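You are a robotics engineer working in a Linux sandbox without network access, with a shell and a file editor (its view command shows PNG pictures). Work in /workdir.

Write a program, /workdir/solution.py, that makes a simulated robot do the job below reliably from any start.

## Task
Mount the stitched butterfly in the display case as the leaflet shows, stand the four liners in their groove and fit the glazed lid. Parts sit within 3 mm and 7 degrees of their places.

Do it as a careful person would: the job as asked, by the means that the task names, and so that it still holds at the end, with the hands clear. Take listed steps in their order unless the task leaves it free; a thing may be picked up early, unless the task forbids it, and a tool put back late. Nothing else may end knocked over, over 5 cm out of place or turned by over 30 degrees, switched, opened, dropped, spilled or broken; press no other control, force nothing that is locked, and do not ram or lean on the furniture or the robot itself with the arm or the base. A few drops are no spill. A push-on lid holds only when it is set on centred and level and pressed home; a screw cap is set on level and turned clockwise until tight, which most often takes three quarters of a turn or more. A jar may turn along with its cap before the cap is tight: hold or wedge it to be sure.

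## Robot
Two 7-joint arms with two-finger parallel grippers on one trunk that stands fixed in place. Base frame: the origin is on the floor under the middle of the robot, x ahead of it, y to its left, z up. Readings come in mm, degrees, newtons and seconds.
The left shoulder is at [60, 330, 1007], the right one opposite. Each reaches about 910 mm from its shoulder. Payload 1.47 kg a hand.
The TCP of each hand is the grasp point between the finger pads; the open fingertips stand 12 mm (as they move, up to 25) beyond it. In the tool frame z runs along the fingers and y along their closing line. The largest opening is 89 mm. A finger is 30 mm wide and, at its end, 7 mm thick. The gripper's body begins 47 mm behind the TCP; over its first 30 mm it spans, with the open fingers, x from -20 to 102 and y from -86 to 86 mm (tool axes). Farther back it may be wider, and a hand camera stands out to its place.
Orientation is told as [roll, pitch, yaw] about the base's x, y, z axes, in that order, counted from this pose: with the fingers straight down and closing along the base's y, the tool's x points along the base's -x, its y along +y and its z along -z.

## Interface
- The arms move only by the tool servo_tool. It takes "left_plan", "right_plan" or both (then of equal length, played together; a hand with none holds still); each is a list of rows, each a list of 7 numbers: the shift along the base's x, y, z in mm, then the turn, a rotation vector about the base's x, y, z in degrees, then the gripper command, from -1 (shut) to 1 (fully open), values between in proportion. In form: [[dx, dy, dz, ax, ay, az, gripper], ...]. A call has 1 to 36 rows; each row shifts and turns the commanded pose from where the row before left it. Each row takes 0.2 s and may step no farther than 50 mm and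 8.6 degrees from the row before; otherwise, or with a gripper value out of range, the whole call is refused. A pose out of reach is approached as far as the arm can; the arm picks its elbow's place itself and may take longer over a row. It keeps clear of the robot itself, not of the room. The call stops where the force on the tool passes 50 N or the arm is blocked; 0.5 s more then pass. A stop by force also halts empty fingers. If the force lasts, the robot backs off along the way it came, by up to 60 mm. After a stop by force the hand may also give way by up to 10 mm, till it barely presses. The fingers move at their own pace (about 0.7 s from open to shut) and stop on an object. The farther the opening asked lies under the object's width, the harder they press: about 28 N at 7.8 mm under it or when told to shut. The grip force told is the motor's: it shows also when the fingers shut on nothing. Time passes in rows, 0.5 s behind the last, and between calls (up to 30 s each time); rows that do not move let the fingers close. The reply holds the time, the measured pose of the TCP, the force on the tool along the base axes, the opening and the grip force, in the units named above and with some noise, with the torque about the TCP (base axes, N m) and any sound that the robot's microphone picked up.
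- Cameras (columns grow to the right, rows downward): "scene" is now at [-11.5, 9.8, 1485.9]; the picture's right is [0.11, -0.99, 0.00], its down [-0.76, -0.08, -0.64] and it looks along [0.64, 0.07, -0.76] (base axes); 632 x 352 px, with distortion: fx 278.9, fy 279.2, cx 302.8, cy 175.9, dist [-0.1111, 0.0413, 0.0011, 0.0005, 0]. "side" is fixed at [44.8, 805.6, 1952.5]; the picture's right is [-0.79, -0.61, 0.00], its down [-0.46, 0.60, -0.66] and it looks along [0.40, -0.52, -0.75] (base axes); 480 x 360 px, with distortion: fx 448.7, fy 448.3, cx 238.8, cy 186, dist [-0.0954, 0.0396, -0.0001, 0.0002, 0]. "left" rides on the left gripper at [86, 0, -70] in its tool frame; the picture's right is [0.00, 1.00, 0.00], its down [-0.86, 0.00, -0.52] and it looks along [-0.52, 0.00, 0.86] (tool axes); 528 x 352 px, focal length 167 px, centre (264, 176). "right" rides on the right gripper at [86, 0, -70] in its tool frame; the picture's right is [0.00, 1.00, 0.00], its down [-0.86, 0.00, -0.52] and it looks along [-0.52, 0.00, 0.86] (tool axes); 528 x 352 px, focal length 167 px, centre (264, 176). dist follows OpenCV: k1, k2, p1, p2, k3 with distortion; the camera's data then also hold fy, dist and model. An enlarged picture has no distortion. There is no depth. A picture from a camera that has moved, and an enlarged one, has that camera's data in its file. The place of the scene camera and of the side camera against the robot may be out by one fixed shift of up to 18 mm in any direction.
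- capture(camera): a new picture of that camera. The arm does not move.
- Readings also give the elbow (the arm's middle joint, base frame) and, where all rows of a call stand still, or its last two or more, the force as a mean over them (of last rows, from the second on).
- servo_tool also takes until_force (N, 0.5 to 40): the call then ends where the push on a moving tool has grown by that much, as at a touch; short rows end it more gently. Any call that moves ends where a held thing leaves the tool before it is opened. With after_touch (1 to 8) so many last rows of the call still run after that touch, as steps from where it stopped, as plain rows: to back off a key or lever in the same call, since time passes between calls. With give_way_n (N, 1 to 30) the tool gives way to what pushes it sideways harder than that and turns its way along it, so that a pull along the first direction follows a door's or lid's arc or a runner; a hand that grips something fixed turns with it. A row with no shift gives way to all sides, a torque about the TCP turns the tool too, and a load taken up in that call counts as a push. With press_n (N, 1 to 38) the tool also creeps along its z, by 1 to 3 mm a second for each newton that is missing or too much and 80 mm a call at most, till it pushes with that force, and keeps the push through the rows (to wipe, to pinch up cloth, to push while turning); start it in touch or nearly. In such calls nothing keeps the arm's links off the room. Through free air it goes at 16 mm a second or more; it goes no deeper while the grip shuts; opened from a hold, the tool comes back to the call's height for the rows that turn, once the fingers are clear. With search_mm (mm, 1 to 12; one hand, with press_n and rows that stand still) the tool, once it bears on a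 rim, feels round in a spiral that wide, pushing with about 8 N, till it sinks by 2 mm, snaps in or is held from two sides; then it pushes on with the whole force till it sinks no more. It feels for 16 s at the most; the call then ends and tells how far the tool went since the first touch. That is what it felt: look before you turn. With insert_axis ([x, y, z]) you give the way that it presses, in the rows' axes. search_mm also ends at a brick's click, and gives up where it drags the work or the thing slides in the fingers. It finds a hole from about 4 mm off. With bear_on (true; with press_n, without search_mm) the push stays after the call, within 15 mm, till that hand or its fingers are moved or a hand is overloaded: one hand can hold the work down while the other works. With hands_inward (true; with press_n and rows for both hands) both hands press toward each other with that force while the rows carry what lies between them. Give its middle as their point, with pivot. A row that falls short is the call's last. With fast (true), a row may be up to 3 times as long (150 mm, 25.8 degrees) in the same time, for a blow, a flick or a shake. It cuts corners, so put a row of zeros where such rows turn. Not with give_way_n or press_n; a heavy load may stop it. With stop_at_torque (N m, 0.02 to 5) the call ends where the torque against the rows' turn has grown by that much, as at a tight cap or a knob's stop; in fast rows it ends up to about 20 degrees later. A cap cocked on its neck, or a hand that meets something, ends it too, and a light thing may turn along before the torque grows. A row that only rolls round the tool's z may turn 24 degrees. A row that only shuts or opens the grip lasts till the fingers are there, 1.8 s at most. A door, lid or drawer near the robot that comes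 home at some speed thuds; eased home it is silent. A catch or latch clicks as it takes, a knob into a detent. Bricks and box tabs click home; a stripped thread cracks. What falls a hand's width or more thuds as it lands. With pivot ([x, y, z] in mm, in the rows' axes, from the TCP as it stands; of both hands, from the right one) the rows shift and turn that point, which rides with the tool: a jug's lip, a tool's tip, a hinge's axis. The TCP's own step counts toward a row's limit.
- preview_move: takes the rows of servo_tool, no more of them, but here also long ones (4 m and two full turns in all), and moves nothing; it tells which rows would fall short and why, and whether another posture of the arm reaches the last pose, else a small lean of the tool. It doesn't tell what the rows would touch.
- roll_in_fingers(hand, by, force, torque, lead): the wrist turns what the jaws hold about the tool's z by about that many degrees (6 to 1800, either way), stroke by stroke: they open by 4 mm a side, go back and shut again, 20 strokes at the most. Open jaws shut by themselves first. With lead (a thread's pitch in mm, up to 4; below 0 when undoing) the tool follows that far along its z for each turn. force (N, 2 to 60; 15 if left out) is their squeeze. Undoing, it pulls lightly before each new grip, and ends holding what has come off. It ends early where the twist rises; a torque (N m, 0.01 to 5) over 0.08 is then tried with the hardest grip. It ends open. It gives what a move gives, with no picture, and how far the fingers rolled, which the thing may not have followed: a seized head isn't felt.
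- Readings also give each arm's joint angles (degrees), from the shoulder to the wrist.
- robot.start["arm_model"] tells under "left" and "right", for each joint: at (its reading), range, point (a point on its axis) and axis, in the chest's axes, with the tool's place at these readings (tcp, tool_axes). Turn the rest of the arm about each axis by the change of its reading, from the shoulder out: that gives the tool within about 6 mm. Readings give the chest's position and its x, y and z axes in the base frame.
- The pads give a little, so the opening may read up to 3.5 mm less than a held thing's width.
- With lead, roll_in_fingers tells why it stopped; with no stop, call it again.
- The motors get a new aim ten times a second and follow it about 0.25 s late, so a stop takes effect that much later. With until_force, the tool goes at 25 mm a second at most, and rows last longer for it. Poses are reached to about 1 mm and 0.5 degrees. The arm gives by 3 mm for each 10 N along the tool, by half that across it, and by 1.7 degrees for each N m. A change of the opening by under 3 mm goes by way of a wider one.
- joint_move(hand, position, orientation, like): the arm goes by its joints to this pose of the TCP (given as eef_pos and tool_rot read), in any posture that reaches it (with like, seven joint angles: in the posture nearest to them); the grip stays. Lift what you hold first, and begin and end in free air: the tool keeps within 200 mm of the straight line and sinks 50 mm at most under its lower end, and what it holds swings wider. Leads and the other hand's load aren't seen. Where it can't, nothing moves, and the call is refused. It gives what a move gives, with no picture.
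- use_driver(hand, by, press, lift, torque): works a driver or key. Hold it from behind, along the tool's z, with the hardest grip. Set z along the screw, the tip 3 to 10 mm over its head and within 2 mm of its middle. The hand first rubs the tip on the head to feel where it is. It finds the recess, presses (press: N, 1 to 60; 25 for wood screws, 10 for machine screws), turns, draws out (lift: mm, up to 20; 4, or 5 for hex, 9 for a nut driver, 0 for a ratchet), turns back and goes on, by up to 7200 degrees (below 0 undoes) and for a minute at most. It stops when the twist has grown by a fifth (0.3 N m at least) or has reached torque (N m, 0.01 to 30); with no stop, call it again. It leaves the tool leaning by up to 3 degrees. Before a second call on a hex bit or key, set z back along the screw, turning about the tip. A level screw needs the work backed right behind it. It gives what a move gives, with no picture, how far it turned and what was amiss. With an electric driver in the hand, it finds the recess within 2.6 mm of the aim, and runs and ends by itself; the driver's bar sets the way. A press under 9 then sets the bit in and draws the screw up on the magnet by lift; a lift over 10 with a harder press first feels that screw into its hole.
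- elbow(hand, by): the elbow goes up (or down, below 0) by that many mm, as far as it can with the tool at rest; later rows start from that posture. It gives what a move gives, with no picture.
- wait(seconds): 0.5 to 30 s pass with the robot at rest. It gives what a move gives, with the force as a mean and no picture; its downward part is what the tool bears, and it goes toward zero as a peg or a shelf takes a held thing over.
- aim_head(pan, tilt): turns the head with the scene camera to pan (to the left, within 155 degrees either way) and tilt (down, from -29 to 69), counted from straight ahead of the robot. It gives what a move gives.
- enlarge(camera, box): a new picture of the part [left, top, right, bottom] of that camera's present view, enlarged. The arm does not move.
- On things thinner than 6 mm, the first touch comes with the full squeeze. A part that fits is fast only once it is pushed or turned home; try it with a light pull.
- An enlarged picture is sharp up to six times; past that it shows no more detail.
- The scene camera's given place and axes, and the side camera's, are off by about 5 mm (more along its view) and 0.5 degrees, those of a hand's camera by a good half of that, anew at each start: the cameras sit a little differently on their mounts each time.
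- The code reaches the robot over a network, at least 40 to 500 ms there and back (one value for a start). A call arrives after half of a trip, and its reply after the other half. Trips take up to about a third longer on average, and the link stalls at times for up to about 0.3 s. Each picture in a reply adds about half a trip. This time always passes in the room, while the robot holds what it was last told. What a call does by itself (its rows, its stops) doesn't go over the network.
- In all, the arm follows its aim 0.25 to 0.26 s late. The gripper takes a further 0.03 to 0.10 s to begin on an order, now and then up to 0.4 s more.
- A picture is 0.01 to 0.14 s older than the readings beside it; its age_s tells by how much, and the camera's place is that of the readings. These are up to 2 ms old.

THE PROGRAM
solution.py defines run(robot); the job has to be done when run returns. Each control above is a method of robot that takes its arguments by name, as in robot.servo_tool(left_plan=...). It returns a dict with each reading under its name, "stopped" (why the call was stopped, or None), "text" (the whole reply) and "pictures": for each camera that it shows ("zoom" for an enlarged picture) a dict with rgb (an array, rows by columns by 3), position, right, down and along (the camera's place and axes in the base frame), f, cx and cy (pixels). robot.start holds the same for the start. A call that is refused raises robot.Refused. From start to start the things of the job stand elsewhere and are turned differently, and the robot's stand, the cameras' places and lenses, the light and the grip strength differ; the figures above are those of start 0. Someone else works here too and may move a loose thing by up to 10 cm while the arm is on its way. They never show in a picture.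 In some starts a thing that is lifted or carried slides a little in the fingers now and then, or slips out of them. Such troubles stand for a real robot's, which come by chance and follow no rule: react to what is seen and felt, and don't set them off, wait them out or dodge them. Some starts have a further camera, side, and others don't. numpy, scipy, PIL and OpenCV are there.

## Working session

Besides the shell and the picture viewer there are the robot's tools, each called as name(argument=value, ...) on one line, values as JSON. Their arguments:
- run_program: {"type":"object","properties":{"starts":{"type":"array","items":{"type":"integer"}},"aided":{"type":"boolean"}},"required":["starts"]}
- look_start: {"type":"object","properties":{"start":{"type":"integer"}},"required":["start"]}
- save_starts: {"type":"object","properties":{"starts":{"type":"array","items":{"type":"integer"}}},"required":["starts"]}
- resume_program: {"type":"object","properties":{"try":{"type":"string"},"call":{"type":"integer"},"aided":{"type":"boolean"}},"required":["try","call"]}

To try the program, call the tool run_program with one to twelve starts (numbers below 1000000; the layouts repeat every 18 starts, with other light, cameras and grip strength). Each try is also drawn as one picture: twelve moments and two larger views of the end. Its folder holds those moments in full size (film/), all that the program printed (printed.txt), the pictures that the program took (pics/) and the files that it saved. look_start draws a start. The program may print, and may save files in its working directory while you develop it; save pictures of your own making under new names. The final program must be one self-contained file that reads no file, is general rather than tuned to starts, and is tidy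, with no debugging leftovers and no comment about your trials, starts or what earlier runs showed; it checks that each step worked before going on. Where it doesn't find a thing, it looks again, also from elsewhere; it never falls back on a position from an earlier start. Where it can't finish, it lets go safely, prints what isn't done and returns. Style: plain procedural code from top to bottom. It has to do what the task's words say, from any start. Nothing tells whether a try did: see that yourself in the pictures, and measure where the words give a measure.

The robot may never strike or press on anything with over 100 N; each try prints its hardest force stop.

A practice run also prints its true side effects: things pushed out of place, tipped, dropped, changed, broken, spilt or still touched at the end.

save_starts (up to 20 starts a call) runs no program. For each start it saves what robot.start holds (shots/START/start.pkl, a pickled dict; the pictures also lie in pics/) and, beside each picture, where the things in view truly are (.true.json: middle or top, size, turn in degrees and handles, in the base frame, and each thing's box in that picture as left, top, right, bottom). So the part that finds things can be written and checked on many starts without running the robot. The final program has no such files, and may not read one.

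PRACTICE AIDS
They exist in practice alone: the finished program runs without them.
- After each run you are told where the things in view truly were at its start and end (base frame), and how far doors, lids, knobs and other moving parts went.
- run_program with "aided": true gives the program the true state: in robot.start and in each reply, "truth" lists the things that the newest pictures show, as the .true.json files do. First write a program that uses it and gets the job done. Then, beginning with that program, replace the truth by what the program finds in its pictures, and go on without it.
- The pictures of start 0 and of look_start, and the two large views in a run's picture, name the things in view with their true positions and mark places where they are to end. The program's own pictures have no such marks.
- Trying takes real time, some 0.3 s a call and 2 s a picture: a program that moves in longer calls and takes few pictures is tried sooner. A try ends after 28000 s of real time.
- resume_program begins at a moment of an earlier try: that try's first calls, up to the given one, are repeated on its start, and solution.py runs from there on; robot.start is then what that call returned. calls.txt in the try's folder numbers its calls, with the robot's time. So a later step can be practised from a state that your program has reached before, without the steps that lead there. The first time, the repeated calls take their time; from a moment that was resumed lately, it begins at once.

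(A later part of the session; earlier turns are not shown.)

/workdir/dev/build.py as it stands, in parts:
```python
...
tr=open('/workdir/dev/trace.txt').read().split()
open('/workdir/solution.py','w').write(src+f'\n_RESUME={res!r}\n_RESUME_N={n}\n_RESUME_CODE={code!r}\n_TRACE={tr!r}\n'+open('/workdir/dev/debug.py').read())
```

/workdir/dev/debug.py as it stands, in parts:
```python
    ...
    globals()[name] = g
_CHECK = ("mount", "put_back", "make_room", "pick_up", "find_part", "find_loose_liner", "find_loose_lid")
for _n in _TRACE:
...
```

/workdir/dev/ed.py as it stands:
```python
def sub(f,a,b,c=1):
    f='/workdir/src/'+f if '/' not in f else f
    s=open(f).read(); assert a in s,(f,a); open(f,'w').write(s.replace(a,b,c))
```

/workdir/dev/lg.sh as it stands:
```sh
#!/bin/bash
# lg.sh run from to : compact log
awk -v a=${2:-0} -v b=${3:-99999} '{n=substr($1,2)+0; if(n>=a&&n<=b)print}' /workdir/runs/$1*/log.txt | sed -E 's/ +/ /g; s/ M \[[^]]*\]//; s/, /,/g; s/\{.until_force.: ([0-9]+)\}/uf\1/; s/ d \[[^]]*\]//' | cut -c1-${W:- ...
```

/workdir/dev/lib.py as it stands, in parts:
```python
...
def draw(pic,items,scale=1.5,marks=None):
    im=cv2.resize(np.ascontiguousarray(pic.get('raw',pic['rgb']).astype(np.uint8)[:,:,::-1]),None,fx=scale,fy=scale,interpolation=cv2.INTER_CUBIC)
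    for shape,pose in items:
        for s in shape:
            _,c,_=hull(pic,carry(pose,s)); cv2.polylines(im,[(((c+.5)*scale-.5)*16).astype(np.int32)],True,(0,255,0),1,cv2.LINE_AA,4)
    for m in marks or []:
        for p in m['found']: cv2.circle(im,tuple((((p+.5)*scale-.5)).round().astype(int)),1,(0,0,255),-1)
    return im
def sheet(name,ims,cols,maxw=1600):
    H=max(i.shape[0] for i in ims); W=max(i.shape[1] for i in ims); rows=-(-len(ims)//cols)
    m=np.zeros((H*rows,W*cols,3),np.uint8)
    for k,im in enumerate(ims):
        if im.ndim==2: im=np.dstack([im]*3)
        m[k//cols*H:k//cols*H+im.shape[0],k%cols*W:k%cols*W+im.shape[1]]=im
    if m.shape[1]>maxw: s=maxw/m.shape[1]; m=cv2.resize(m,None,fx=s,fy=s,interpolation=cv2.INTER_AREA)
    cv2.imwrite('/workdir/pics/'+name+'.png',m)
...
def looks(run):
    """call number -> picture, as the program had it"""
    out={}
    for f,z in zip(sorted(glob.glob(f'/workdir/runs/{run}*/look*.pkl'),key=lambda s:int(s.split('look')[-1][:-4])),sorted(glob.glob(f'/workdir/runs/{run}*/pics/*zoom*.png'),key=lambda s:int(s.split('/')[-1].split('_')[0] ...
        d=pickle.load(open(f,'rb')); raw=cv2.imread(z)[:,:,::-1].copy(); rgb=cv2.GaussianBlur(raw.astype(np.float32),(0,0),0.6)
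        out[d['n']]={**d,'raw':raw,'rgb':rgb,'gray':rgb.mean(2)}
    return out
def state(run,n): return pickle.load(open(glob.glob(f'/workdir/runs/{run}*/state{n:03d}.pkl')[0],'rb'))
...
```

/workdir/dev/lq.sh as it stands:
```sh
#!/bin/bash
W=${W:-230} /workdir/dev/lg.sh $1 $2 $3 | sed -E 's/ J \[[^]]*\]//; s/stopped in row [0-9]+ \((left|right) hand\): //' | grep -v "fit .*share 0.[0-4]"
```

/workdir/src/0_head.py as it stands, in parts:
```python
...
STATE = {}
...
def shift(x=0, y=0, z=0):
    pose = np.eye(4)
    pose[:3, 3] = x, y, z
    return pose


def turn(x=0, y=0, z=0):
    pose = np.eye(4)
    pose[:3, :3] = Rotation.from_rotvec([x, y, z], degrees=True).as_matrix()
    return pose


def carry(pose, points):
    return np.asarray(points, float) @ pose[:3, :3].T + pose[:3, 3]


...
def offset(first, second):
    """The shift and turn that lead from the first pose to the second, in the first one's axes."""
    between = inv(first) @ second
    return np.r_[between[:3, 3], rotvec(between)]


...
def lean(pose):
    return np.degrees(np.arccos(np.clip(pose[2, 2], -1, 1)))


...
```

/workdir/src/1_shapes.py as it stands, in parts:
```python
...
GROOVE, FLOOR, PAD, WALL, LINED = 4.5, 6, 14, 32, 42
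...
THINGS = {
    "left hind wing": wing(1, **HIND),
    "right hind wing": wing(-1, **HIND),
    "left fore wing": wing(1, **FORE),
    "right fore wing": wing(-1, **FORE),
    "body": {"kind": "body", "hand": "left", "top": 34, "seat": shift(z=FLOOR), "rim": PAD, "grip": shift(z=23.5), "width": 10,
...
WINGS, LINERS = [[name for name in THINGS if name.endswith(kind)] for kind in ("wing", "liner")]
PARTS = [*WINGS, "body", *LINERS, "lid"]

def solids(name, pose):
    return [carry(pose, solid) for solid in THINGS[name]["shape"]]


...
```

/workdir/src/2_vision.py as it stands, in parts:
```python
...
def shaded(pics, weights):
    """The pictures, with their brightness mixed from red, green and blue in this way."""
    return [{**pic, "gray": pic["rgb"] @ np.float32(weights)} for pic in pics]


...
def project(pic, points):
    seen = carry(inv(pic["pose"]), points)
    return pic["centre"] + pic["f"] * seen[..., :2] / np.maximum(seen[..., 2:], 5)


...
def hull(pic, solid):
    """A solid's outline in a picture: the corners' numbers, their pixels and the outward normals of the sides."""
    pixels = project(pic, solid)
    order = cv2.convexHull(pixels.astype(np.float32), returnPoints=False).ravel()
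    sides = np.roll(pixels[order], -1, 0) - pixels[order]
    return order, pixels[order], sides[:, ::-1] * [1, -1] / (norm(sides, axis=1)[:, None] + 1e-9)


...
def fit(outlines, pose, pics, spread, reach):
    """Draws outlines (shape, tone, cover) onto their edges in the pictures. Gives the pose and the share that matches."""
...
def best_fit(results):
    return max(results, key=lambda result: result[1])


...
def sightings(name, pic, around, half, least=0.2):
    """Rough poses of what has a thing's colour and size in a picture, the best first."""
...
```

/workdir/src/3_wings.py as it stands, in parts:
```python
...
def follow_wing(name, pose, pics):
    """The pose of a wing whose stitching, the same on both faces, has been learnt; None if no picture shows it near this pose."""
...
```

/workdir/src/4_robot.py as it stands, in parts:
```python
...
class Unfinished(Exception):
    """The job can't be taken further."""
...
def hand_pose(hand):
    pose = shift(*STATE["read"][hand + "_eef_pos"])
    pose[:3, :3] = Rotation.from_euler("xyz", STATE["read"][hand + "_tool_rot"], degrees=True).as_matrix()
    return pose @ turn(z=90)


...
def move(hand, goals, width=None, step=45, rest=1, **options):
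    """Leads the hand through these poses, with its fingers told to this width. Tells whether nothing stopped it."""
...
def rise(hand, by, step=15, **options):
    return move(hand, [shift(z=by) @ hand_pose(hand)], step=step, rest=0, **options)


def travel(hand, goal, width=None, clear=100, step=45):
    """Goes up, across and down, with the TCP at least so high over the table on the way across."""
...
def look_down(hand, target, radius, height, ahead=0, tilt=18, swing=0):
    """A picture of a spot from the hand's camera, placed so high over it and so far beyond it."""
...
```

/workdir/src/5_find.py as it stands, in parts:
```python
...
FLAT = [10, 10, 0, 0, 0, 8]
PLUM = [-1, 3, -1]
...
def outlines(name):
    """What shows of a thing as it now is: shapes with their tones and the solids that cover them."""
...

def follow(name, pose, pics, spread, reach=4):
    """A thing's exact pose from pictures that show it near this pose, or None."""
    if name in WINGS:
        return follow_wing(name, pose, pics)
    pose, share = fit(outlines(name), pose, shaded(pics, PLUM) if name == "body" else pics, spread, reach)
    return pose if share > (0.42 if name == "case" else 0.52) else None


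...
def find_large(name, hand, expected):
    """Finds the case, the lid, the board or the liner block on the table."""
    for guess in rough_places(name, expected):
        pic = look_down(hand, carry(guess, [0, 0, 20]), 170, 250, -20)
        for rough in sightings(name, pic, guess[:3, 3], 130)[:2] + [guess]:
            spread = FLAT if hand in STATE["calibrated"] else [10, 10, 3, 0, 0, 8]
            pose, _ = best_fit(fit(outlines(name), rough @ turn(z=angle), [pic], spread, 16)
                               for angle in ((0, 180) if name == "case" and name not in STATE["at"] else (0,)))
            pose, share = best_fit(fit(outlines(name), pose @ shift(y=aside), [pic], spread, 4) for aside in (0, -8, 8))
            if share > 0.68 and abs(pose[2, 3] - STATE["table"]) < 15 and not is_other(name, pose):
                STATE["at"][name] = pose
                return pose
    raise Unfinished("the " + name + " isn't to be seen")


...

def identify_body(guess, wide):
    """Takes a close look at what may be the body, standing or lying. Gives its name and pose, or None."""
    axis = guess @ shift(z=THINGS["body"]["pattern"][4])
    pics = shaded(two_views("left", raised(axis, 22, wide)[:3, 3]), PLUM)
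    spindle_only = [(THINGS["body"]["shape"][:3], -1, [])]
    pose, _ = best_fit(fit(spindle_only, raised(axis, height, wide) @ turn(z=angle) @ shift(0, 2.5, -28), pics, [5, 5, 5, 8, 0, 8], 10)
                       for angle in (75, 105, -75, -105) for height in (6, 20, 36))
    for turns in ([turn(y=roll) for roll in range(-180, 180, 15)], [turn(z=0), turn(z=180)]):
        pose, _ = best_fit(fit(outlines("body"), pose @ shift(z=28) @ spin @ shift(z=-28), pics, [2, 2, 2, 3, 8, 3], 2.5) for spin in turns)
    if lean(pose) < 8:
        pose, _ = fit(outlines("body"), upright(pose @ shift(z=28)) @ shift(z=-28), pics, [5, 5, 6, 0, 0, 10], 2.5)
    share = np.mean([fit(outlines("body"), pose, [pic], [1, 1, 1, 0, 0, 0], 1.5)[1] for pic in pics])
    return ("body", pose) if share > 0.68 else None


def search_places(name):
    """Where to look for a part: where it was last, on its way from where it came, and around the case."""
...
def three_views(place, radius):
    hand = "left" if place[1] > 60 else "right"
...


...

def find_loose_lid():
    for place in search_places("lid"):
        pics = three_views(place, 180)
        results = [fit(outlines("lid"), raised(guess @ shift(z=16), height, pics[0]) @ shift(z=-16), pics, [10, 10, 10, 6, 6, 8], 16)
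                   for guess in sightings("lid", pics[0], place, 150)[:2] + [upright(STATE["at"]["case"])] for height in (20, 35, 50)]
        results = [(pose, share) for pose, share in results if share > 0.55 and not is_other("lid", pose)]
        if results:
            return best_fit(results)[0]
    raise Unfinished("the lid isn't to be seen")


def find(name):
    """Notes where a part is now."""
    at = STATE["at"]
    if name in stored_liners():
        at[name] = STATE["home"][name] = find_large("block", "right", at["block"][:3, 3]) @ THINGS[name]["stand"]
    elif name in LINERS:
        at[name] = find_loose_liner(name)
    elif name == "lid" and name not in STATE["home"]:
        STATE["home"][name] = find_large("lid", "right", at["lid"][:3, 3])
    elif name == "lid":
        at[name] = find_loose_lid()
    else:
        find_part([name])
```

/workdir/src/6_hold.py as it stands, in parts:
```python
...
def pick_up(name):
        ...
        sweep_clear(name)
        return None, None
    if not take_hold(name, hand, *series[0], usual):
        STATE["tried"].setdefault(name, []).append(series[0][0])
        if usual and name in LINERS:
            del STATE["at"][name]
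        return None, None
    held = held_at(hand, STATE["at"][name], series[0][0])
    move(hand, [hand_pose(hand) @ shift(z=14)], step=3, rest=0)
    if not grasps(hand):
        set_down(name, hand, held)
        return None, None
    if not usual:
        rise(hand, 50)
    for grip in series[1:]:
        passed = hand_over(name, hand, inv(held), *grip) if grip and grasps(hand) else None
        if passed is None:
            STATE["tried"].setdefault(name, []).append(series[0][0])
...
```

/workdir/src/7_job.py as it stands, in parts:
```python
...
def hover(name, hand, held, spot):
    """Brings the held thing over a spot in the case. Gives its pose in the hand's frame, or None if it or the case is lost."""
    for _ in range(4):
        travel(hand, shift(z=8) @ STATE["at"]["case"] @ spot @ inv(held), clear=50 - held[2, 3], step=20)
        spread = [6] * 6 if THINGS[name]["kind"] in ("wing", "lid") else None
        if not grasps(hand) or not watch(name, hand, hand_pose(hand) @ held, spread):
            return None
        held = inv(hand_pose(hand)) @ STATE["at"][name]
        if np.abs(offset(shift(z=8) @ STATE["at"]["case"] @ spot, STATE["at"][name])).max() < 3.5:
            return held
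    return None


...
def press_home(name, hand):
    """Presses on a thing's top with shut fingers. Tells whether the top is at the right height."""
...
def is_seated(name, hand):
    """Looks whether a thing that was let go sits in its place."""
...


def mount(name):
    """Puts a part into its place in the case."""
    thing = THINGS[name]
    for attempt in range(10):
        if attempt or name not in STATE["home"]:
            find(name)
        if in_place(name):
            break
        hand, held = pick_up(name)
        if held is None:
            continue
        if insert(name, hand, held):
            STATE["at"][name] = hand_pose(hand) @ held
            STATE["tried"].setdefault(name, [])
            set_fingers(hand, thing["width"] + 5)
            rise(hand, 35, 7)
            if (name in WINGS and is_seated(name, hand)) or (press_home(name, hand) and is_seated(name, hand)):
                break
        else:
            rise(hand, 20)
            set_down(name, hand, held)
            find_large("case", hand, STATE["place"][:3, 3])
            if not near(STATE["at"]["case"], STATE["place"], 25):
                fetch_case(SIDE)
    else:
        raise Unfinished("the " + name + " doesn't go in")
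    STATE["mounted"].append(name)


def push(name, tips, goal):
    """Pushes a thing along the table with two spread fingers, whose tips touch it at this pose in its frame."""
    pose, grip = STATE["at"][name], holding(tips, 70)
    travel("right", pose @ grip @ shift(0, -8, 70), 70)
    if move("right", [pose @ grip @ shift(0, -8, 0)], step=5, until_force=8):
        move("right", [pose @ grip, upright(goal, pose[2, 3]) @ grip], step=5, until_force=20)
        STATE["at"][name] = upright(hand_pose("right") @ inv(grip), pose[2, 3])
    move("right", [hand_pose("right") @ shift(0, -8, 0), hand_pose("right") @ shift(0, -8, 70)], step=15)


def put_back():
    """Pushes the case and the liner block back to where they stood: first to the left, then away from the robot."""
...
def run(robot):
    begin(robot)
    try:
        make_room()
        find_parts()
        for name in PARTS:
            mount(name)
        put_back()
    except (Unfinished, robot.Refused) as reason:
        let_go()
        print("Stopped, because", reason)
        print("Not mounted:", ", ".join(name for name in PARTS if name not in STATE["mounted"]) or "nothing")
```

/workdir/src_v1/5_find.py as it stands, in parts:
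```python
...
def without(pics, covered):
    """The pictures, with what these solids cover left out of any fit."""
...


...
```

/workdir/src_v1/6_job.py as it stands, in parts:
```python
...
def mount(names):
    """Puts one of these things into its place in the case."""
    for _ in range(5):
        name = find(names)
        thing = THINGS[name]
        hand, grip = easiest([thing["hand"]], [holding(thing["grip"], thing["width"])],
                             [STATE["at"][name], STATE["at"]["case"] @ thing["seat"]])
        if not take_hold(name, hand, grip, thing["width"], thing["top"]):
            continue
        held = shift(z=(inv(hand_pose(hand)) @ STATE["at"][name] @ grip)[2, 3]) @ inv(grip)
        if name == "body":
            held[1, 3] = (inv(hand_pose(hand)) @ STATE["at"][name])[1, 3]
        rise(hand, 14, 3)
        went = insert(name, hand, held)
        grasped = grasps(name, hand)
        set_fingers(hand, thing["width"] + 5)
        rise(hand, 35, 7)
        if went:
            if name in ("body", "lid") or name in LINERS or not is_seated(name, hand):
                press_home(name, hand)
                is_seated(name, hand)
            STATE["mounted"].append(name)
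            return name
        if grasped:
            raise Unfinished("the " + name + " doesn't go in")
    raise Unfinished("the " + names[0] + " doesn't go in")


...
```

```bash
cd /workdir/dev; python3 - <<'E'
from ed import sub
s=open('/workdir/src/5_find.py').read()
a=s.index('def find_loose_lid():'); b=s.index('def find(name):')
s=s[:a]+'''def find_loose_lid():
    case = solids("case", STATE["at"]["case"])[:4]
    for place in search_places("lid"):
        pics, results = three_views(place, 180), []
        bare = {**pics[0], "rgb": pics[0]["rgb"].copy()}
        for wall in case:
            cv2.fillConvexPoly(bare["rgb"], np.int32(hull(bare, wall)[1]), (255, 255, 255))
        guesses = [shift(z=up) @ guess for up in (10, 30, 50)
                   for guess in sightings("lid", {**bare, "pose": shift(z=-up) @ bare["pose"]}, place, 150, 0.1)[:2]]
        for pose in guesses + [STATE["at"]["case"] @ shift(z=WALL + 4)]:
            for _ in range(2):
                pose, _ = fit(outlines("lid"), pose, pics, [10, 10, 10, 6, 6, 8], 16)
            results.append((pose, fit(outlines("lid"), pose, without(pics, case), [0.01] * 6, 1)[1]))
        if best_fit(results)[1] > 0.63:
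            return best_fit(results)[0]
    raise Unfinished("the lid isn't to be seen")


'''+s[b:]
open('/workdir/src/5_find.py','w').write(s)
E
W=210 ./lq.sh 024_start205 384 417 | cut -c1-200; python3 - <<'E'
from lib import *
L=looks('024_start205'); ks=[k for k in L if 384<k<410]; print(ks)
sheet('c',[draw(L[k],[],1.) for k in ks[-9:]],3)
E
```

```text
[384] . l 7 [0. 0. 0.] g1 (466.3,16.9,934.9|-87.6,0.3) F [-0.9,0.6,-0.4] w 10.2 24.9
[384] < pick_up [left,(0.0,-0.3,-47.3|0.0,0.0)] 
[384] > insert body left (0.0,-0.3,-47.3|0.0,0.0)
[384] > gauge body left (0.0,-0.3,-47.3|0.0,0.0) (0.0,-13.0,14.0|0.0,0.0)
[384] > hover body left (0.0,-0.3,-47.3|0.0,0.0) (0.0,-13.0,14.0|0.0,0.0)
[385] . l 11 [ 111.9 -19.8 -125.6] g1 (579.2,-1.8,810.7|-93.7,0.2) F [-0.5,1.9,3.7] w 10.2 25.2
[386] . l 1 [0. 0. 0.] g1 (579.3,-1.7,810.7|-93.7,0.2) F [-0.6,0.8,4.2] w 10.2 24.9
[387] T hind wing[568,-18,756]y-96t5 fore wing[610,-34,759]y-95t2 butterfly body[575,-1,781]y-94t1
[387] fit case [387] (589.8,-5.1,740.0|-95.0,0.0) share 0.55
[387] < hover (0.0,-0.3,-47.3|-0.0,0.0) [ 0. -0.27 -47.31 -0. 0. -0. ]
[388] . l 3 [-2.2 -2.3 -1.4] g1 (577.9,-3.7,810.7|-95.3,0.4) F [1.3,2.5,5.8] w 10.2 25.1
[389] . l 3 [-0.8 -0.3 -1.4] g1 (577.8,-4.1,810.6|-95.1,0.1) F [1.2,2.4,8.3] w 10.2 24.5
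[390] . l 10 [ 0. 0. -20.] g1 uf8 (578.4,-4.3,810.7|-95.1,0.1) F [-0.3,0.3,2.5] w 10.2 25.5 TOUCH
[391] . l 1 [0. 0. 0.] g1 (578.4,-4.2,810.8|-95.1,0.1) F [0.0,0.4,1.9] w 10.2 25.3
[392] T display case[589,3,756]y-95t0 hind wing[571,30,755]y-95t0 fore wing[615,38,759]y-95t0 hind wing[567,-19,757]y-96t7 fore wing[610,-35,760]y-95t4 butterfly body[574,-4,781]y-95t1
[392] fit case [392] (589.5,-6.7,740.0|-95.0,0.0) share 0.56
[393] . l 1 [0. 0. 3.] g1 (578.0,-4.2,812.6|-95.1,0.1) F [-0.3,-0.9,0.3] w 10.2 25.0
[393] < gauge (0.0,-0.3,-56.8|0.0,0.1) [ 0.02 -0.29 -56.8 -0.1 -0.1 0. ]
[394] . l 4 [11.7 -2.6 0.2] g1 (590.0,-6.7,813.7|-95.1,0.2) F [-1.4,1.7,0.3] w 10.2 24.5
[395] . l 3 [-0.3 -0.1 -0.9] g1 (589.7,-6.7,812.7|-95.1,0.2) F [-0.5,-0.1,0.2] w 10.2 24.4
[396] . l 7 [ 0. 0. -9.4] g1 uf20 (590.8,-7.5,810.1|-95.1,0.2) F [-2.6,4.0,10.2] w 10.2 25.0
[397] . l 5 [0. 0. 0.] g1 {'press_n': 12,'search_mm': 2} (587.3,-8.4,800.3|-95.8,0.5) F [0.0,-0.2,0.2] w 10.2 24.9 it sank and bears again,or is held from
[397] < insert True 
[398] . l 3 [0. 0. 0.] g15 (587.6,-8.5,800.3|-95.7,0.5) F [-0.2,0.3,-0.1] w 15.4 0.1
[399] . l 5 [ 0. 0. 35.] g15 (587.9,-8.1,834.9|-95.8,0.5) F [-0.2,-0.7,1.0] w 15.4 0.0
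[399] > press_home body left
[399] > feel left (589.5,-6.7,780.0|-95.8,0.0) 15 9
[400] . l 2 [ 1.6 1.4 -19.3] g0 (590.2,-7.1,815.6|-95.7,0.2) F [-0.7,-0.3,-0.6] w 0.0 20.0
[401] . l 15 [ -0.7 0.4 -27.5] g0 uf15 (589.8,-8.3,814.8|-95.8,0.1) F [-0.3,-0.2,1.3] w 0.0 19.3 TOUCH
[401] < feel 10.50 
[402] . l 3 [ 0. 0. 35.] g0 (589.2,-7.2,849.7|-95.8,0.1) F [-1.0,-0.4,0.1] w 0.0 19.6
[402] < press_home False 
[402] > find_part [body]
[403] . l 5 [-87.9 41.6 117.9] g89 (501.9,35.9,968.4|-90.1,17.8) F [0.4,0.0,-0.5] w 89.0 0.1
[404] T display case[589,-10,756]y-95t0 hind wing[572,17,755]y-95t0 fore wing[616,25,759]y-95t0 hind wing[568,-32,758]y-95t12 fore wing[611,-46,763]y-94t23 butterfly body[588,-8,770]y-95t15
[404] > identify_body (595.1,-9.4,740.0|-5.0,0.0) pic
[405] . l 7 [ 29.7 -5.9 -134.4] g89 (530.7,29.0,832.7|-122.3,14.1) F [0.7,0.2,-0.2] w 89.0 0.1
[407] . l 4 [ 60.6 -36.9 14.1] g89 (591.1,-8.0,847.3|-122.8,4.1) F [0.1,-0.3,0.3] w 89.0 0.0
[408] < identify_body [body,(600.1,-8.6,808.4|72.2,167.3)] 
[408] > pick_up body
[408] > plan_pick body
[408] < plan_pick [right,[[(0.0,-8.1,-8.4|180.0,165.0),8.00],[(0.0,0.0,48.3|0.0,0.0),10]]] 
[408] > take_hold body right (0.0,-8.1,-8.4|180.0,165.0) 8.00 False
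[409] . l 3 [ 0. 0. 62.7] g89 (591.2,-7.1,909.4|-122.7,4.2) F [0.0,-0.2,-0.4] w 89.0 0.1
[410] . joint_move [-21.4,-31.2,0.9,136.8,0.6,74.4,-20.9] (359.9,440.4,1020.3|-90.1,0.1) t 735.2
[411] . r 13 [ 231.6 431. -146.6] g17 (592.1,-8.8,875.0|-97.1,2.6) F [-0.2,0.7,0.1] w 16.8 0.0
[412] . r 6 [ 0.9 0.4 -31.7] g17 (592.5,-8.8,842.5|-97.0,2.7) F [-0.3,-0.8,-1.0] w 16.8 0.1
[413] . r 8 [ 1.6 0.8 -24.1] g17 uf5 (593.9,-7.9,818.0|-97.1,2.6) F [-0.4,0.2,0.2] w 16.8 0.1
[414] . r 3 [0. 0. 0.] g0 (593.8,-7.9,818.1|-97.1,2.6) F [0.3,-0.1,-0.4] w 0.1 18.8
[415] . r 3 [0. 0. 0.] g18 (593.8,-7.9,818.1|-97.1,2.6) F [0.5,1.2,-0.5] w 17.8 0.1
[416] . r 3 [-1.3 -0.4 30. ] g18 (593.2,-8.8,848.4|-97.1,2.6) F [0.3,-0.2,0.3] w 17.8 0.1
[416] < take_hold False 
[416] < pick_up [None,None] 
[416] > find_part [body]
[417] . r 3 [ 0. 0. 61.6] g18 (592.2,-8.8,908.6|-97.1,2.5) F [-0.8,-0.4,-1.0] w 17.8 0.0
[387, 392, 404, 406, 408]
```

View /workdir/pics/c.png

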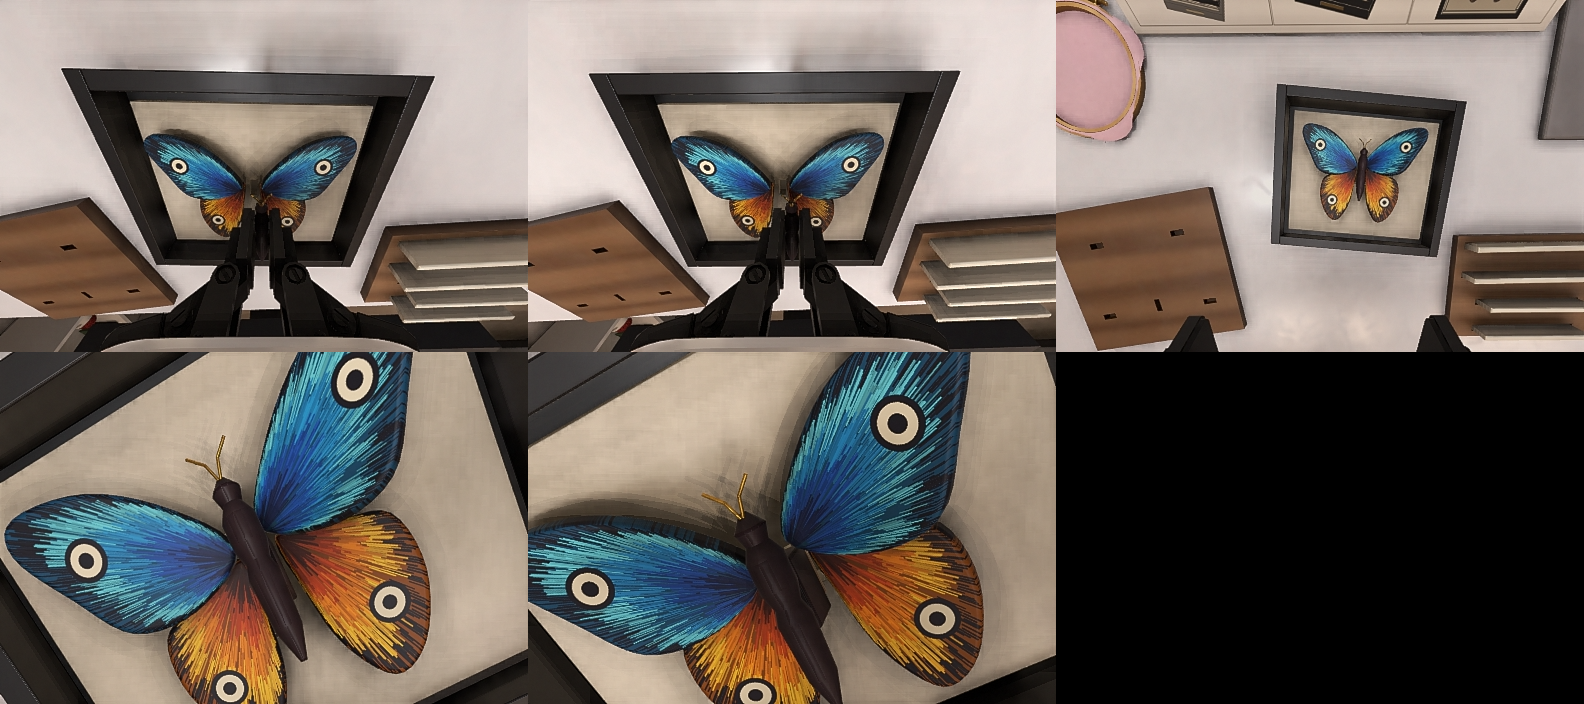

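```bash
cd /workdir/dev; grep -n "display case\[\|fit case" ../runs/024_start205/log.txt | sed -E 's/^[0-9]+:(\[[0-9]+\]).*(display case\[[^]]*\]y[-0-9]+).*/\1 TRUE \2/' | awk '{n=$1; gsub(/[^0-9]/,"",n)} {print}' | sed -E 's/^[0-9]+://; s/ +/ /g' | cut -c1-110 | awk -F'[][]' '$2>285 && $2<400'
python3 - <<'E'
import re,glob,collections,numpy as np
S=collections.defaultdict(list)
for f in sorted(glob.glob('/workdir/runs/02[1-4]*/log.txt')):
    cur=None;part=None
    for l in open(f):
        m=re.match(r'\[(\d+)\] +> (\w+) ?(.*)',l)
        if m and m[2] in('hover','gauge','is_seated','find_large','take_hold','slide','calibrate','calibrate_head'): cur=m[2]; part=m[3].split(' left')[0].split(' right')[0]
        m=re.match(r'\[(\d+)\] +fit case .*share ([\d.]+)',l)
        if m and cur in('hover','gauge','is_seated'): S[cur.replace('gauge','hover'),part.split()[-1] if part.split()[-1]!='liner' else part].append((float(m[2]),f.split('/')[-2],m[1]))
for k,v in sorted(S.items()):
    v.sort(); print(k,len(v),np.percentile([x[0] for x in v],[10,50]).round(2),v[:3])
E
```

```text
[296] fit case [296] (591.1,-3.4,740.0|-94.0,0.0) d [ 0.12 0.27 0. 0. 0. -0.05] share 0.90
[298] fit case [298] (591.1,-3.4,740.0|-94.0,0.0) d [ 0. -0.06 0. 0. 0. 0.01] share 0.90
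[314] fit case [314] (590.9,-3.8,740.0|-93.9,0.0) d [ 0.73 -4.16 0. 0. 0. 1.1 ] share 0.95
[314] fit case [314] (590.9,-3.8,740.0|-93.9,0.0) d [ 0. 0. 0. 0. 0. -0.] share 0.95
[314] fit case [314] (581.5,-3.1,740.0|-93.9,0.0) d [-0.03 -1.42 0. 0. 0. 0.04] share 0.49
[314] fit case [314] (600.0,-4.4,740.0|-93.9,0.0) d [-0.01 1.15 0. 0. 0. 0.01] share 0.50
[335] TRUE display case[590, 5, 756]y-95
[387] fit case [387] (589.8,-5.1,740.0|-95.0,0.0) d [ 1.37 -0.99 0. 0. 0. -1.11] share 0.55
[392] TRUE display case[589, 3, 756]y-95
[392] fit case [392] (589.5,-6.7,740.0|-95.0,0.0) d [ 1.65 -0.18 0. 0. 0. 0.02] share 0.56
('hover', 'body') 22 [0.75 0.93] [(0.55, '024_start205', '387'), (0.56, '024_start205', '392'), (0.74, '023_start22', '390')]
('hover', 'far liner') 26 [0.7  0.84] [(0.66, '021_start122', '246'), (0.67, '023_start22', '461'), (0.69, '023_start22', '457')]
('hover', 'left liner') 23 [0.68 0.83] [(0.65, '024_start205', '673'), (0.65, '024_start205', '678'), (0.67, '023_start22', '519')]
('hover', 'lid') 10 [0.92 0.94] [(0.87, '023_start22', '599'), (0.92, '021_start108', '484'), (0.92, '021_start122', '408')]
('hover', 'near liner') 25 [0.83 0.91] [(0.81, '021_start108', '368'), (0.81, '023_start22', '485'), (0.83, '021_start108', '388')]
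('hover', 'right liner') 20 [0.73 0.88] [(0.62, '023_start22', '543'), (0.65, '023_start22', '547'), (0.74, '024_start201', '521')]
('hover', 'wing') 51 [0.8 0.9] [(0.72, '021_start108', '192'), (0.77, '024_start213', '279'), (0.79, '023_start22', '332')]
('is_seated', 'body') 16 [0.85 0.96] [(0.8, '023_start22', '400'), (0.8, '023_start22', '402'), (0.9, '024_start201', '330')]
('is_seated', 'far liner') 16 [0.7  0.88] [(0.68, '023_start22', '473'), (0.69, '021_start122', '278'), (0.71, '023_start22', '471')]
('is_seated', 'left liner') 14 [0.64 0.82] [(0.61, '023_start22', '532'), (0.63, '021_start108', '435'), (0.65, '023_start22', '530')]
('is_seated', 'lid') 12 [0.92 0.97] [(0.89, '023_start22', '619'), (0.91, '023_start22', '622'), (0.97, '021_start108', '505')]
('is_seated', 'near liner') 16 [0.82 0.9 ] [(0.76, '021_start108', '404'), (0.78, '021_start122', '310'), (0.85, '023_start22', '500')]
('is_seated', 'right liner') 14 [0.67 0.98] [(0.63, '021_start108', '465'), (0.65, '023_start22', '557'), (0.73, '023_start22', '559')]
('is_seated', 'wing') 76 [0.84 0.92] [(0.77, '021_start108', '202'), (0.78, '023_start22', '340'), (0.8, '021_start120', '168')]
```

```bash
cd /workdir/dev; grep "  T " ../runs/024_start205/log.txt | awk -F'[][]' '$2>400' | cut -c1-260 | head -24; W=210 ./lq.sh 024_start205 320 334 | cut -c1-180
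```

```text
[404]     T display case[589, -10, 756]y-95t0 hind wing[572, 17, 755]y-95t0 fore wing[616, 25, 759]y-95t0 hind wing[568, -32, 758]y-95t12 fore wing[611, -46, 763]y-94t23 butterfly body[588, -8, 770]y-95t15
[474]      T hind wing[568, -32, 757]y-95t8 fore wing[611, -46, 763]y-95t24 butterfly body[461, 0, 922]y-2t93
[486]      T butterfly body[459, -8, 919]y76t91
[498]       T butterfly body[573, -5, 779]y-95t5
[502]      T butterfly body[574, -8, 771]y-95t5
[513]     T display case[592, -12, 756]y-95t0 hind wing[575, 14, 757]y-96t7 fore wing[619, 21, 761]y-95t8 hind wing[570, -35, 755]y-95t0 fore wing[615, -51, 764]y-95t29 butterfly body[589, -12, 763]y-96t1
[535]     T hind wing[575, 14, 756]y-96t7 fore wing[615, -51, 764]y-95t28 butterfly body[589, -12, 763]y-96t2 long liner[646, -48, 783]y-95t8 long liner[476, -222, 763]y-89t0 short liner[440, -224, 763]y-90t0 short liner[404, -223, 763]y-90t0 liner block[458, 
[552]       T long liner[667, -20, 799]y84t1
[555]      T hind wing[575, 14, 756]y-95t7 long liner[667, -19, 791]y84t1
[566]     T display case[596, -13, 756]y-95t0 hind wing[579, 14, 756]y-95t6 fore wing[623, 20, 760]y-95t7 hind wing[574, -36, 755]y-95t0 fore wing[618, -52, 764]y-95t29 butterfly body[593, -13, 763]y-95t2 long liner[662, -20, 763]y85t0
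[580]       T long liner[522, -5, 800]y-95t0
[583]      T long liner[522, -6, 791]y-96t1
[595]     T display case[595, -14, 756]y-95t0 hind wing[578, 13, 756]y-95t6 fore wing[622, 20, 760]y-95t7 hind wing[573, -36, 755]y-95t0 fore wing[618, -52, 764]y-94t29 butterfly body[592, -13, 763]y-95t2 long liner[661, -20, 763]y85t0 long liner[530, -8, 763]
[615]     T short liner[451, -167, 757]y-74t90 short liner[404, -222, 763]y-90t0 liner block[458, -223, 747]y-90t0
[629]     T short liner[457, -153, 757]y-76t90 short liner[404, -223, 763]y-91t0 liner block[459, -223, 747]y-90t0
[645]     T short liner[455, -155, 757]y-75t90 short liner[405, -222, 763]y-91t0 liner block[459, -224, 747]y-90t0
[662]      T short liner[463, -9, 913]y-6t135
[673]       T short liner[606, 77, 795]y-6t176
[677]      T short liner[603, 76, 791]y-5t177
[688]     T hind wing[578, 14, 756]y-95t6 fore wing[622, 21, 760]y-95t7 hind wing[573, -36, 755]y-94t0 fore wing[618, -51, 764]y-94t29 butterfly body[592, -12, 763]y-95t2 long liner[662, -19, 763]y85t0 long liner[529, -7, 763]y-95t0 short liner[604, 69, 763]y-
[706]       T short liner[587, -103, 800]y-6t1 liner block[459, -223, 747]y-91t0
[710]      T short liner[588, -103, 791]y-5t1
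[741]     T display case[600, -13, 756]y-95t0 hind wing[583, 14, 756]y-95t5 fore wing[626, 21, 760]y-95t6 hind wing[578, -36, 755]y-94t0 fore wing[623, -51, 764]y-91t29 butterfly body[596, -13, 763]y-95t3 long liner[666, -19, 763]y85t0 long liner[534, -8, 763]
[768]     T hind wing[578, -36, 755]y-93t0 fore wing[623, -51, 764]y-90t28 long liner[533, -7, 763]y-95t1 short liner[593, -93, 763]y-5t6 glazed lid[527, -54, 787]y100t10 liner block[455, -225, 747]y-89t0
[320] < identify_body [body,(554.6,44.2,759.9|-58.7,77.5)] 
[320] > pick_up body
[320] > plan_pick body
[320] < plan_pick [left,[[(28.5,-0.0,21.4|-90.0,45.0),19.80],None]] 
[320] > take_hold body left (28.5,-0.0,21.4|-90.0,45.0) 19.80 False
[321] . l 12 [ 24.2 19.6 -11.6] g29 (565.7,93.0,835.6|-158.4,36.2) F [0.9,0.7,0.9] w 28.7 0.0
[322] . l 6 [ -2.4 -17.6 -24.7] g29 (563.1,75.7,810.5|-158.2,36.3) F [-0.3,0.3,-0.3] w 28.7 0.1
[323] . l 8 [ -2.6 -14.9 -19.7] g29 uf5 (560.7,60.6,791.3|-157.9,36.2) F [0.5,-0.2,-0.1] w 28.7 0.0
[324] . l 3 [0. 0. 0.] g11 (560.7,60.6,791.3|-157.9,36.2) F [-0.2,0.0,0.5] w 20.1 20.8
[324] < take_hold True 
[325] . l 5 [ 1.5 8.1 11.3] g11 (561.7,69.0,802.1|-157.9,36.2) F [-0.8,0.3,0.2] w 20.1 20.5
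[326] . l 1 [0. 0. 0.] g11 (561.8,69.0,802.1|-157.9,36.2) F [-0.6,-0.3,0.2] w 20.1 20.7
[327] . l 4 [ 0. 0. 50.] g11 (561.8,68.8,852.4|-157.9,36.2) F [0.0,1.2,-0.4] w 20.1 20.9
[327] > set_down body left (0.0,-5.5,-35.6|90.0,45.0)
[328] . l 1 [0. 0. 0.] g11 (562.1,68.8,852.5|-157.9,36.2) F [0.0,0.5,-0.9] w 20.1 20.3
[329] . l 6 [0. 0. 0.] g11 (562.6,69.3,852.5|-158.1,0.1) F [-0.4,0.6,-0.4] w 20.1 20.4
[330] . l 11 [-117.7 154.9 -25.9] g11 (444.2,224.8,825.8|-158.0,0.2) F [-0.1,-0.3,0.0] w 20.1 20.2
[331] . l 13 [ 0. 0. -52.] g11 uf4 (444.2,224.1,791.4|-158.1,0.2) F [-1.2,-0.3,-0.2] w 20.1 20.7 TOUCH
[332] . l 3 [0. 0. 0.] g28 (444.2,224.1,791.4|-158.1,0.2) F [-0.3,-0.3,-0.1] w 28.1 0.0
[333] . l 6 [-0.1 0.1 45. ] g28 (444.2,223.8,836.0|-158.1,0.2) F [0.0,-0.3,0.2] w 28.1 0.1
[333] < pick_up [None,None] 
[333] > find_part [body]
[334] . l 13 [-65.5 15.9 131.6] g89 (377.9,240.2,967.3|-89.8,17.8) F [-0.7,-0.2,0.0] w 88.8 0.0
```

```bash
cd /workdir/dev; python3 - <<'E'
from lib import *
import time
L=looks('024_start205'); STATE.update(state('024_start205',402))
print([k for k in L if 400<k<545])
case=fit(outlines('case'),shift(589,-10,740)@turn(z=-95),[L[404]],FLAT,6)[0]
for ks in ([404],[406],[408],[406,408],[535],[537],[539],[541],[537,539,541]):
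    if ks[0]>500: case=fit(outlines('case'),shift(592,-12,740)@turn(z=-95),[L[535]],FLAT,6)[0]
    out=[]
    for n in WINGS:
        seat=case@THINGS[n]['seat']; p=follow_wing(n,seat,[L[k] for k in ks])
        out.append('None' if p is None else str(offset(seat,p).round(1)))
    print(ks,*out)
E
```

```text
[404, 406, 408, 420, 423, 426, 438, 441, 443, 455, 458, 461, 474, 475, 486, 487, 498, 502, 513, 514, 515, 519, 521, 535, 537, 539, 541]
[404] None None None None
[406] [-0.7  0.5  1.1  0.2 -0.3  0.6] [  0.3  -0.2   3.3  -6.7 -10.4  -0.3] [-0.9  0.2  0.7 -0.2 -0.4 -0.3] [  1.1  -0.3   6.6  -9.5 -21.4  -1.1]
[408] [-0.5  0.6  1.  -0.1 -0.   0.6] [  0.1  -0.3   3.3  -7.1 -10.   -0.3] [-1.  -0.   0.4 -0.1 -0.3 -0.2] [  1.2  -0.4   6.4  -9.7 -21.4  -1. ]
[406, 408] [-0.9  0.2  0.5 -0.4  0.2  0.6] [  0.2  -0.3   3.4  -7.1 -10.1  -0.3] [-0.7  0.3  1.   0.  -0.5 -0.2] [  1.1  -0.3   6.5  -9.5 -21.3  -1.1]
[535] None None [-0.7 10.3  3.4 23.2  9.  -2.1] None
[537] None None None None
[539] None None None None
[541] None None [-1.2  0.4  2.4  1.3  8.2 -0.5] None
[537, 539, 541] None None [-1.2  0.4  2.4  1.3  8.2 -0.5] None
```

```bash
cd /workdir/dev; python3 - <<'E'
from ed import sub
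sub('5_find.py','''def follow(name, pose, pics, spread, reach=4):
    """A thing's exact pose from pictures that show it near this pose, or None."""
    if name in WINGS:
        return follow_wing(name, pose, pics)
    pose, share = fit(outlines(name), pose, shaded(pics, PLUM) if name == "body" else pics, spread, reach)
    return pose if share > (0.42 if name == "case" else 0.52) else None
''','''def fit_thing(name, pose, pics, spread, reach):
    """Fits a thing's outlines; a large one also from a wall's thickness away, where one edge may pass for the next."""
    best = fit(outlines(name), pose, shaded(pics, PLUM) if name == "body" else pics, spread, reach)
    for aside in ((0, 9), (0, -9), (9, 0), (-9, 0)):
        if name in ("case", "lid", "block") and best[1] < 0.92:
            best = best_fit([best, fit(outlines(name), best[0] @ shift(*aside), pics, spread, 4)])
    return best


def follow(name, pose, pics, spread, reach=4):
    """A thing's exact pose from pictures that show it near this pose, or None."""
    if name in WINGS:
        return follow_wing(name, pose, pics)
    pose, share = fit_thing(name, pose, pics, spread, reach)
    return pose if share > 0.52 else None
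''')
sub('5_find.py','''            pose, _ = best_fit(fit(outlines(name), rough @ turn(z=angle), [pic], spread, 16)
                               for angle in ((0, 180) if name == "case" and name not in STATE["at"] else (0,)))
            pose, share = best_fit(fit(outlines(name), pose @ shift(y=aside), [pic], spread, 4) for aside in (0, -8, 8))
''','''            pose, share = best_fit(fit_thing(name, rough @ turn(z=angle), [pic], spread, 16)
                                   for angle in ((0, 180) if name == "case" and name not in STATE["at"] else (0,)))
''')
sub('5_find.py','''def identify_body(guess, wide):''','''def shows_tab(pose, pic):
    """Tells whether the body's light tab is where it would show, if it points up."""
    tab, back = map_coordinates(pic["gray"], project(pic, carry(pose, [[0, 0, 2], [0, -16, 28]])).T[::-1], order=1)
    return lean(pose) < 110 or tab > back + 30


def identify_body(guess, wide):''')
sub('5_find.py','''        pose, _ = best_fit(fit(outlines("body"), pose @ shift(z=28) @ spin @ shift(z=-28), pics, [2, 2, 2, 3, 8, 3], 2.5) for spin in turns)
''','''        results = [fit(outlines("body"), pose @ shift(z=28) @ spin @ shift(z=-28), pics, [2, 2, 2, 3, 8, 3], 2.5) for spin in turns]
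        pose, _ = best_fit((pose, share * all(shows_tab(pose, pic) for pic in pics)) for pose, share in results)
''')
sub('6_hold.py','''    move(hand, [hand_pose(hand) @ shift(z=14)], step=3, rest=0)
''','''    rise(hand, 14, 3)
''')
sub('7_job.py','''    for _ in range(4):
        travel(hand, shift(z=8) @ STATE["at"]["case"] @ spot @ inv(held), clear''','''    for height in (max(8, 40 - spot[2, 3]), 8, 8, 8, 8):
        travel(hand, shift(z=height) @ STATE["at"]["case"] @ spot @ inv(held), clear''')
sub('7_job.py','if attempt or name not in STATE["home"]:','if attempt or name not in STATE["home"] or name in STATE["tried"]:')
sub('7_job.py','''def push(name, tips, goal):''','''def look_over():
    """Presses home, or else mounts again, any part of the butterfly that later work has disturbed."""
    for attempt in range(5):
        case = find_large("case", "left", STATE["place"][:3, 3])
        look_down("left", carry(case, [0, 0, WALL]), 100, 170, -10, 14)
        disturbed = [name for name in BUTTERFLY if not is_seated(name, "left")]
        if not disturbed:
            return
        for name in disturbed:
            if attempt == 2:
                STATE["mounted"].remove(name)
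                mount(name)
            else:
                press_home(name, "left")
    print("May sit askew:", ", ".join(disturbed))


def push(name, tips, goal):''')
sub('1_shapes.py','''PARTS = [*WINGS, "body", *LINERS, "lid"]''','''BUTTERFLY = [*WINGS, "body"]
PARTS = [*BUTTERFLY, *LINERS, "lid"]''')
sub('7_job.py','''        for name in PARTS:
            mount(name)
        put_back()''','''        for group in (BUTTERFLY, LINERS):
            for name in group:
                mount(name)
            look_over()
        mount("lid")
        put_back()''')
sub('/workdir/dev/debug.py','''    for name in PARTS:
        if name not in STATE["mounted"]: mount(name)
''','''    for group in (BUTTERFLY, LINERS):
        for name in group:
            if name not in STATE["mounted"]: mount(name)
        if group is LINERS or LINERS[0] not in STATE["mounted"]: look_over()
    mount("lid")
''')
sub('/workdir/dev/debug.py','_CHECK = ("mount",','_CHECK = ("look_over", "mount",')
E
echo look_over >> trace.txt
W=210 ./lq.sh 024_start205 621 654 | cut -c1-180; python3 - <<'E'
from lib import *
L=looks('024_start205'); 
P={621:shift(433.0,-171.6,756.9)}
sheet('c',[draw(L[k],[],1.) for k in (617,619,621,629,631,633)],3)
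E
```

```text
[621] < find_loose_liner (433.0,-171.6,756.9|105.1,86.0) 
[621] > pick_up left liner
[621] > plan_pick left liner
[621] < plan_pick [right,[[(65.0,23.4,18.5|-90.0,90.0),37.00],[(0.0,-0.0,-12.7|0.0,180.0),6],[(0.0,0.0,52.7|-90.0,0.0),6]]] 
[621] > take_hold left liner right (65.0,23.4,18.5|-90.0,90.0) 37.00 False
[622] . r 8 [-63.2 29.3 -68. ] g46 (428.2,-105.0,835.8|15.4,3.9) F [0.7,-0.4,0.0] w 46.7 0.0
[623] . r 6 [ 2. 0.4 -29.6] g46 (429.9,-104.0,806.2|15.4,3.9) F [0.2,0.8,0.3] w 46.4 0.0
[624] . r 8 [ 2. -0.3 -24.9] g46 uf5 (433.0,-103.8,780.8|15.4,3.9) F [0.0,0.1,0.5] w 46.4 0.1
[625] . r 3 [0. 0. 0.] g28 (433.0,-103.7,780.9|15.4,3.9) F [-0.4,0.4,0.2] w 27.4 0.2
[626] . r 3 [0. 0. 0.] g47 (433.0,-103.8,781.0|15.4,3.9) F [0.1,0.1,1.0] w 46.8 0.1
[627] . r 3 [-2. -0.4 29.9] g47 (430.2,-103.7,811.1|15.4,4.0) F [-0.4,1.1,0.2] w 46.8 0.1
[627] < take_hold False 
[627] < pick_up [None,None] 
[627] > find_loose_liner left liner
[628] . r 18 [ -76.3 -115.2 74.3] g89 (354.2,-220.1,884.8|-90.2,19.8) F [-0.3,-0.2,0.0] w 88.8 0.1
[629] T short liner[457,-153,757]y-76t90 short liner[404,-223,763]y-91t0 liner block[459,-223,747]y-90t0
[630] . r 3 [75.8 1.2 19.8] g89 (430.4,-218.4,904.7|-89.6,3.8) F [-0.5,-1.1,-1.0] w 88.8 0.0
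[632] . r 10 [ 6.6 -10.1 -0.1] g89 (436.2,-228.5,904.1|-20.2,4.3) F [-0.4,-0.2,0.5] w 88.8 0.2
[633] < find_loose_liner (440.0,-158.0,759.8|105.0,92.0) 
[633] > pick_up left liner
[633] > plan_pick left liner
[633] < plan_pick [left,[[(41.0,21.5,18.5|-90.0,90.0),37.00],[(0.0,0.0,52.7|-90.0,0.0),6]]] 
[633] > take_hold left liner left (41.0,21.5,18.5|-90.0,90.0) 37.00 False
[634] . joint_move [-21.8,-31.1,1.2,136.7,0.9,74.6,-20.8] (360.0,-439.9,1020.2|-90.2,0.3) t 1175.3
[635] . l 16 [ 90.2 -554.1 -184. ] g46 (448.5,-113.8,836.0|13.8,2.1) F [0.0,0.2,0.1] w 45.8 0.0
[636] . elbow [29.2,34.4,23.5,94.2,-14.1,56.2,161.0] (448.7,-113.7,836.2|13.8,2.2) t 1181.1
[637] . l 6 [ 1. -0.4 -29.9] g46 (450.2,-114.7,806.1|14.3,2.2) F [-0.2,1.1,-0.2] w 45.8 0.0
[638] . l 8 [ -1.4 0.8 -24.8] g46 uf5 (449.0,-114.3,781.7|13.7,2.1) F [0.4,-0.7,-0.4] w 45.8 0.1
[639] . l 3 [0. 0. 0.] g28 (449.8,-114.8,784.2|13.7,2.1) F [-0.1,1.4,5.2] w 27.4 0.4
[640] . l 3 [0. 0. 0.] g47 (449.8,-114.8,784.3|13.7,2.2) F [0.1,-0.8,1.3] w 47.0 0.0
[641] . l 3 [ 1.1 -0. 30. ] g47 (449.9,-113.5,811.4|13.8,2.1) F [-0.6,-0.5,0.0] w 47.0 0.0
[641] < take_hold False 
[641] < pick_up [None,None] 
[641] > find_loose_liner left liner
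[642] . l 4 [ 0. 0. 98.6] g47 (450.4,-113.0,909.5|13.7,2.1) F [-0.6,0.3,0.1] w 47.0 0.0
[643] . joint_move [-21.2,-31.4,0.9,137.1,0.4,74.2,-20.4] (360.0,440.1,1020.0|-89.9,0.1) t 1195.6
[644] . r 7 [ -5.7 233.6 -134.8] g89 (353.5,-205.9,884.7|-89.9,20.3) F [0.0,-0.5,-0.4] w 88.8 0.0
[645] T short liner[455,-155,757]y-75t90 short liner[405,-222,763]y-91t0 liner block[459,-224,747]y-90t0
[646] . r 4 [76.9 -0.3 19.9] g89 (431.7,-207.8,904.9|-90.3,3.9) F [-0.1,0.0,-0.2] w 88.8 0.0
[648] . r 10 [ 5.7 -8. -0.3] g89 (437.0,-214.1,904.6|-19.6,3.9) F [-0.7,-0.1,0.4] w 88.8 0.1
[649] < find_loose_liner (438.8,-159.4,759.2|-74.3,90.7) 
[649] > pick_up left liner
[649] > plan_pick left liner
[649] < plan_pick [right,[[(-57.0,-20.5,18.5|-90.0,90.0),37.00],[(0.0,0.0,52.7|-90.0,0.0),6]]] 
[649] > take_hold left liner right (-57.0,-20.5,18.5|-90.0,90.0) 37.00 False
[650] . r 21 [ 6.6 113.2 -68.9] g46 (442.7,-100.4,836.1|-165.7,1.0) F [0.0,0.1,-0.3] w 45.9 0.0
[651] . r 6 [ 0.4 0. -30.4] g46 (442.8,-100.7,805.3|-165.7,1.4) F [-0.3,1.1,0.0] w 45.9 0.0
[652] . r 8 [ -0.1 0.7 -24.6] g46 uf5 (442.8,-99.8,781.0|-165.3,1.7) F [-0.5,-0.2,-0.4] w 45.9 0.1
[653] . r 3 [0. 0. 0.] g28 (442.9,-99.8,781.3|-165.3,1.7) F [-0.4,0.1,0.2] w 36.2 14.6
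[653] < take_hold True 
[654] . r 5 [ 0.3 -0.3 14. ] g28 (443.9,-100.8,795.5|-165.3,1.6) F [-0.4,0.1,0.0] w 36.2 15.7
```

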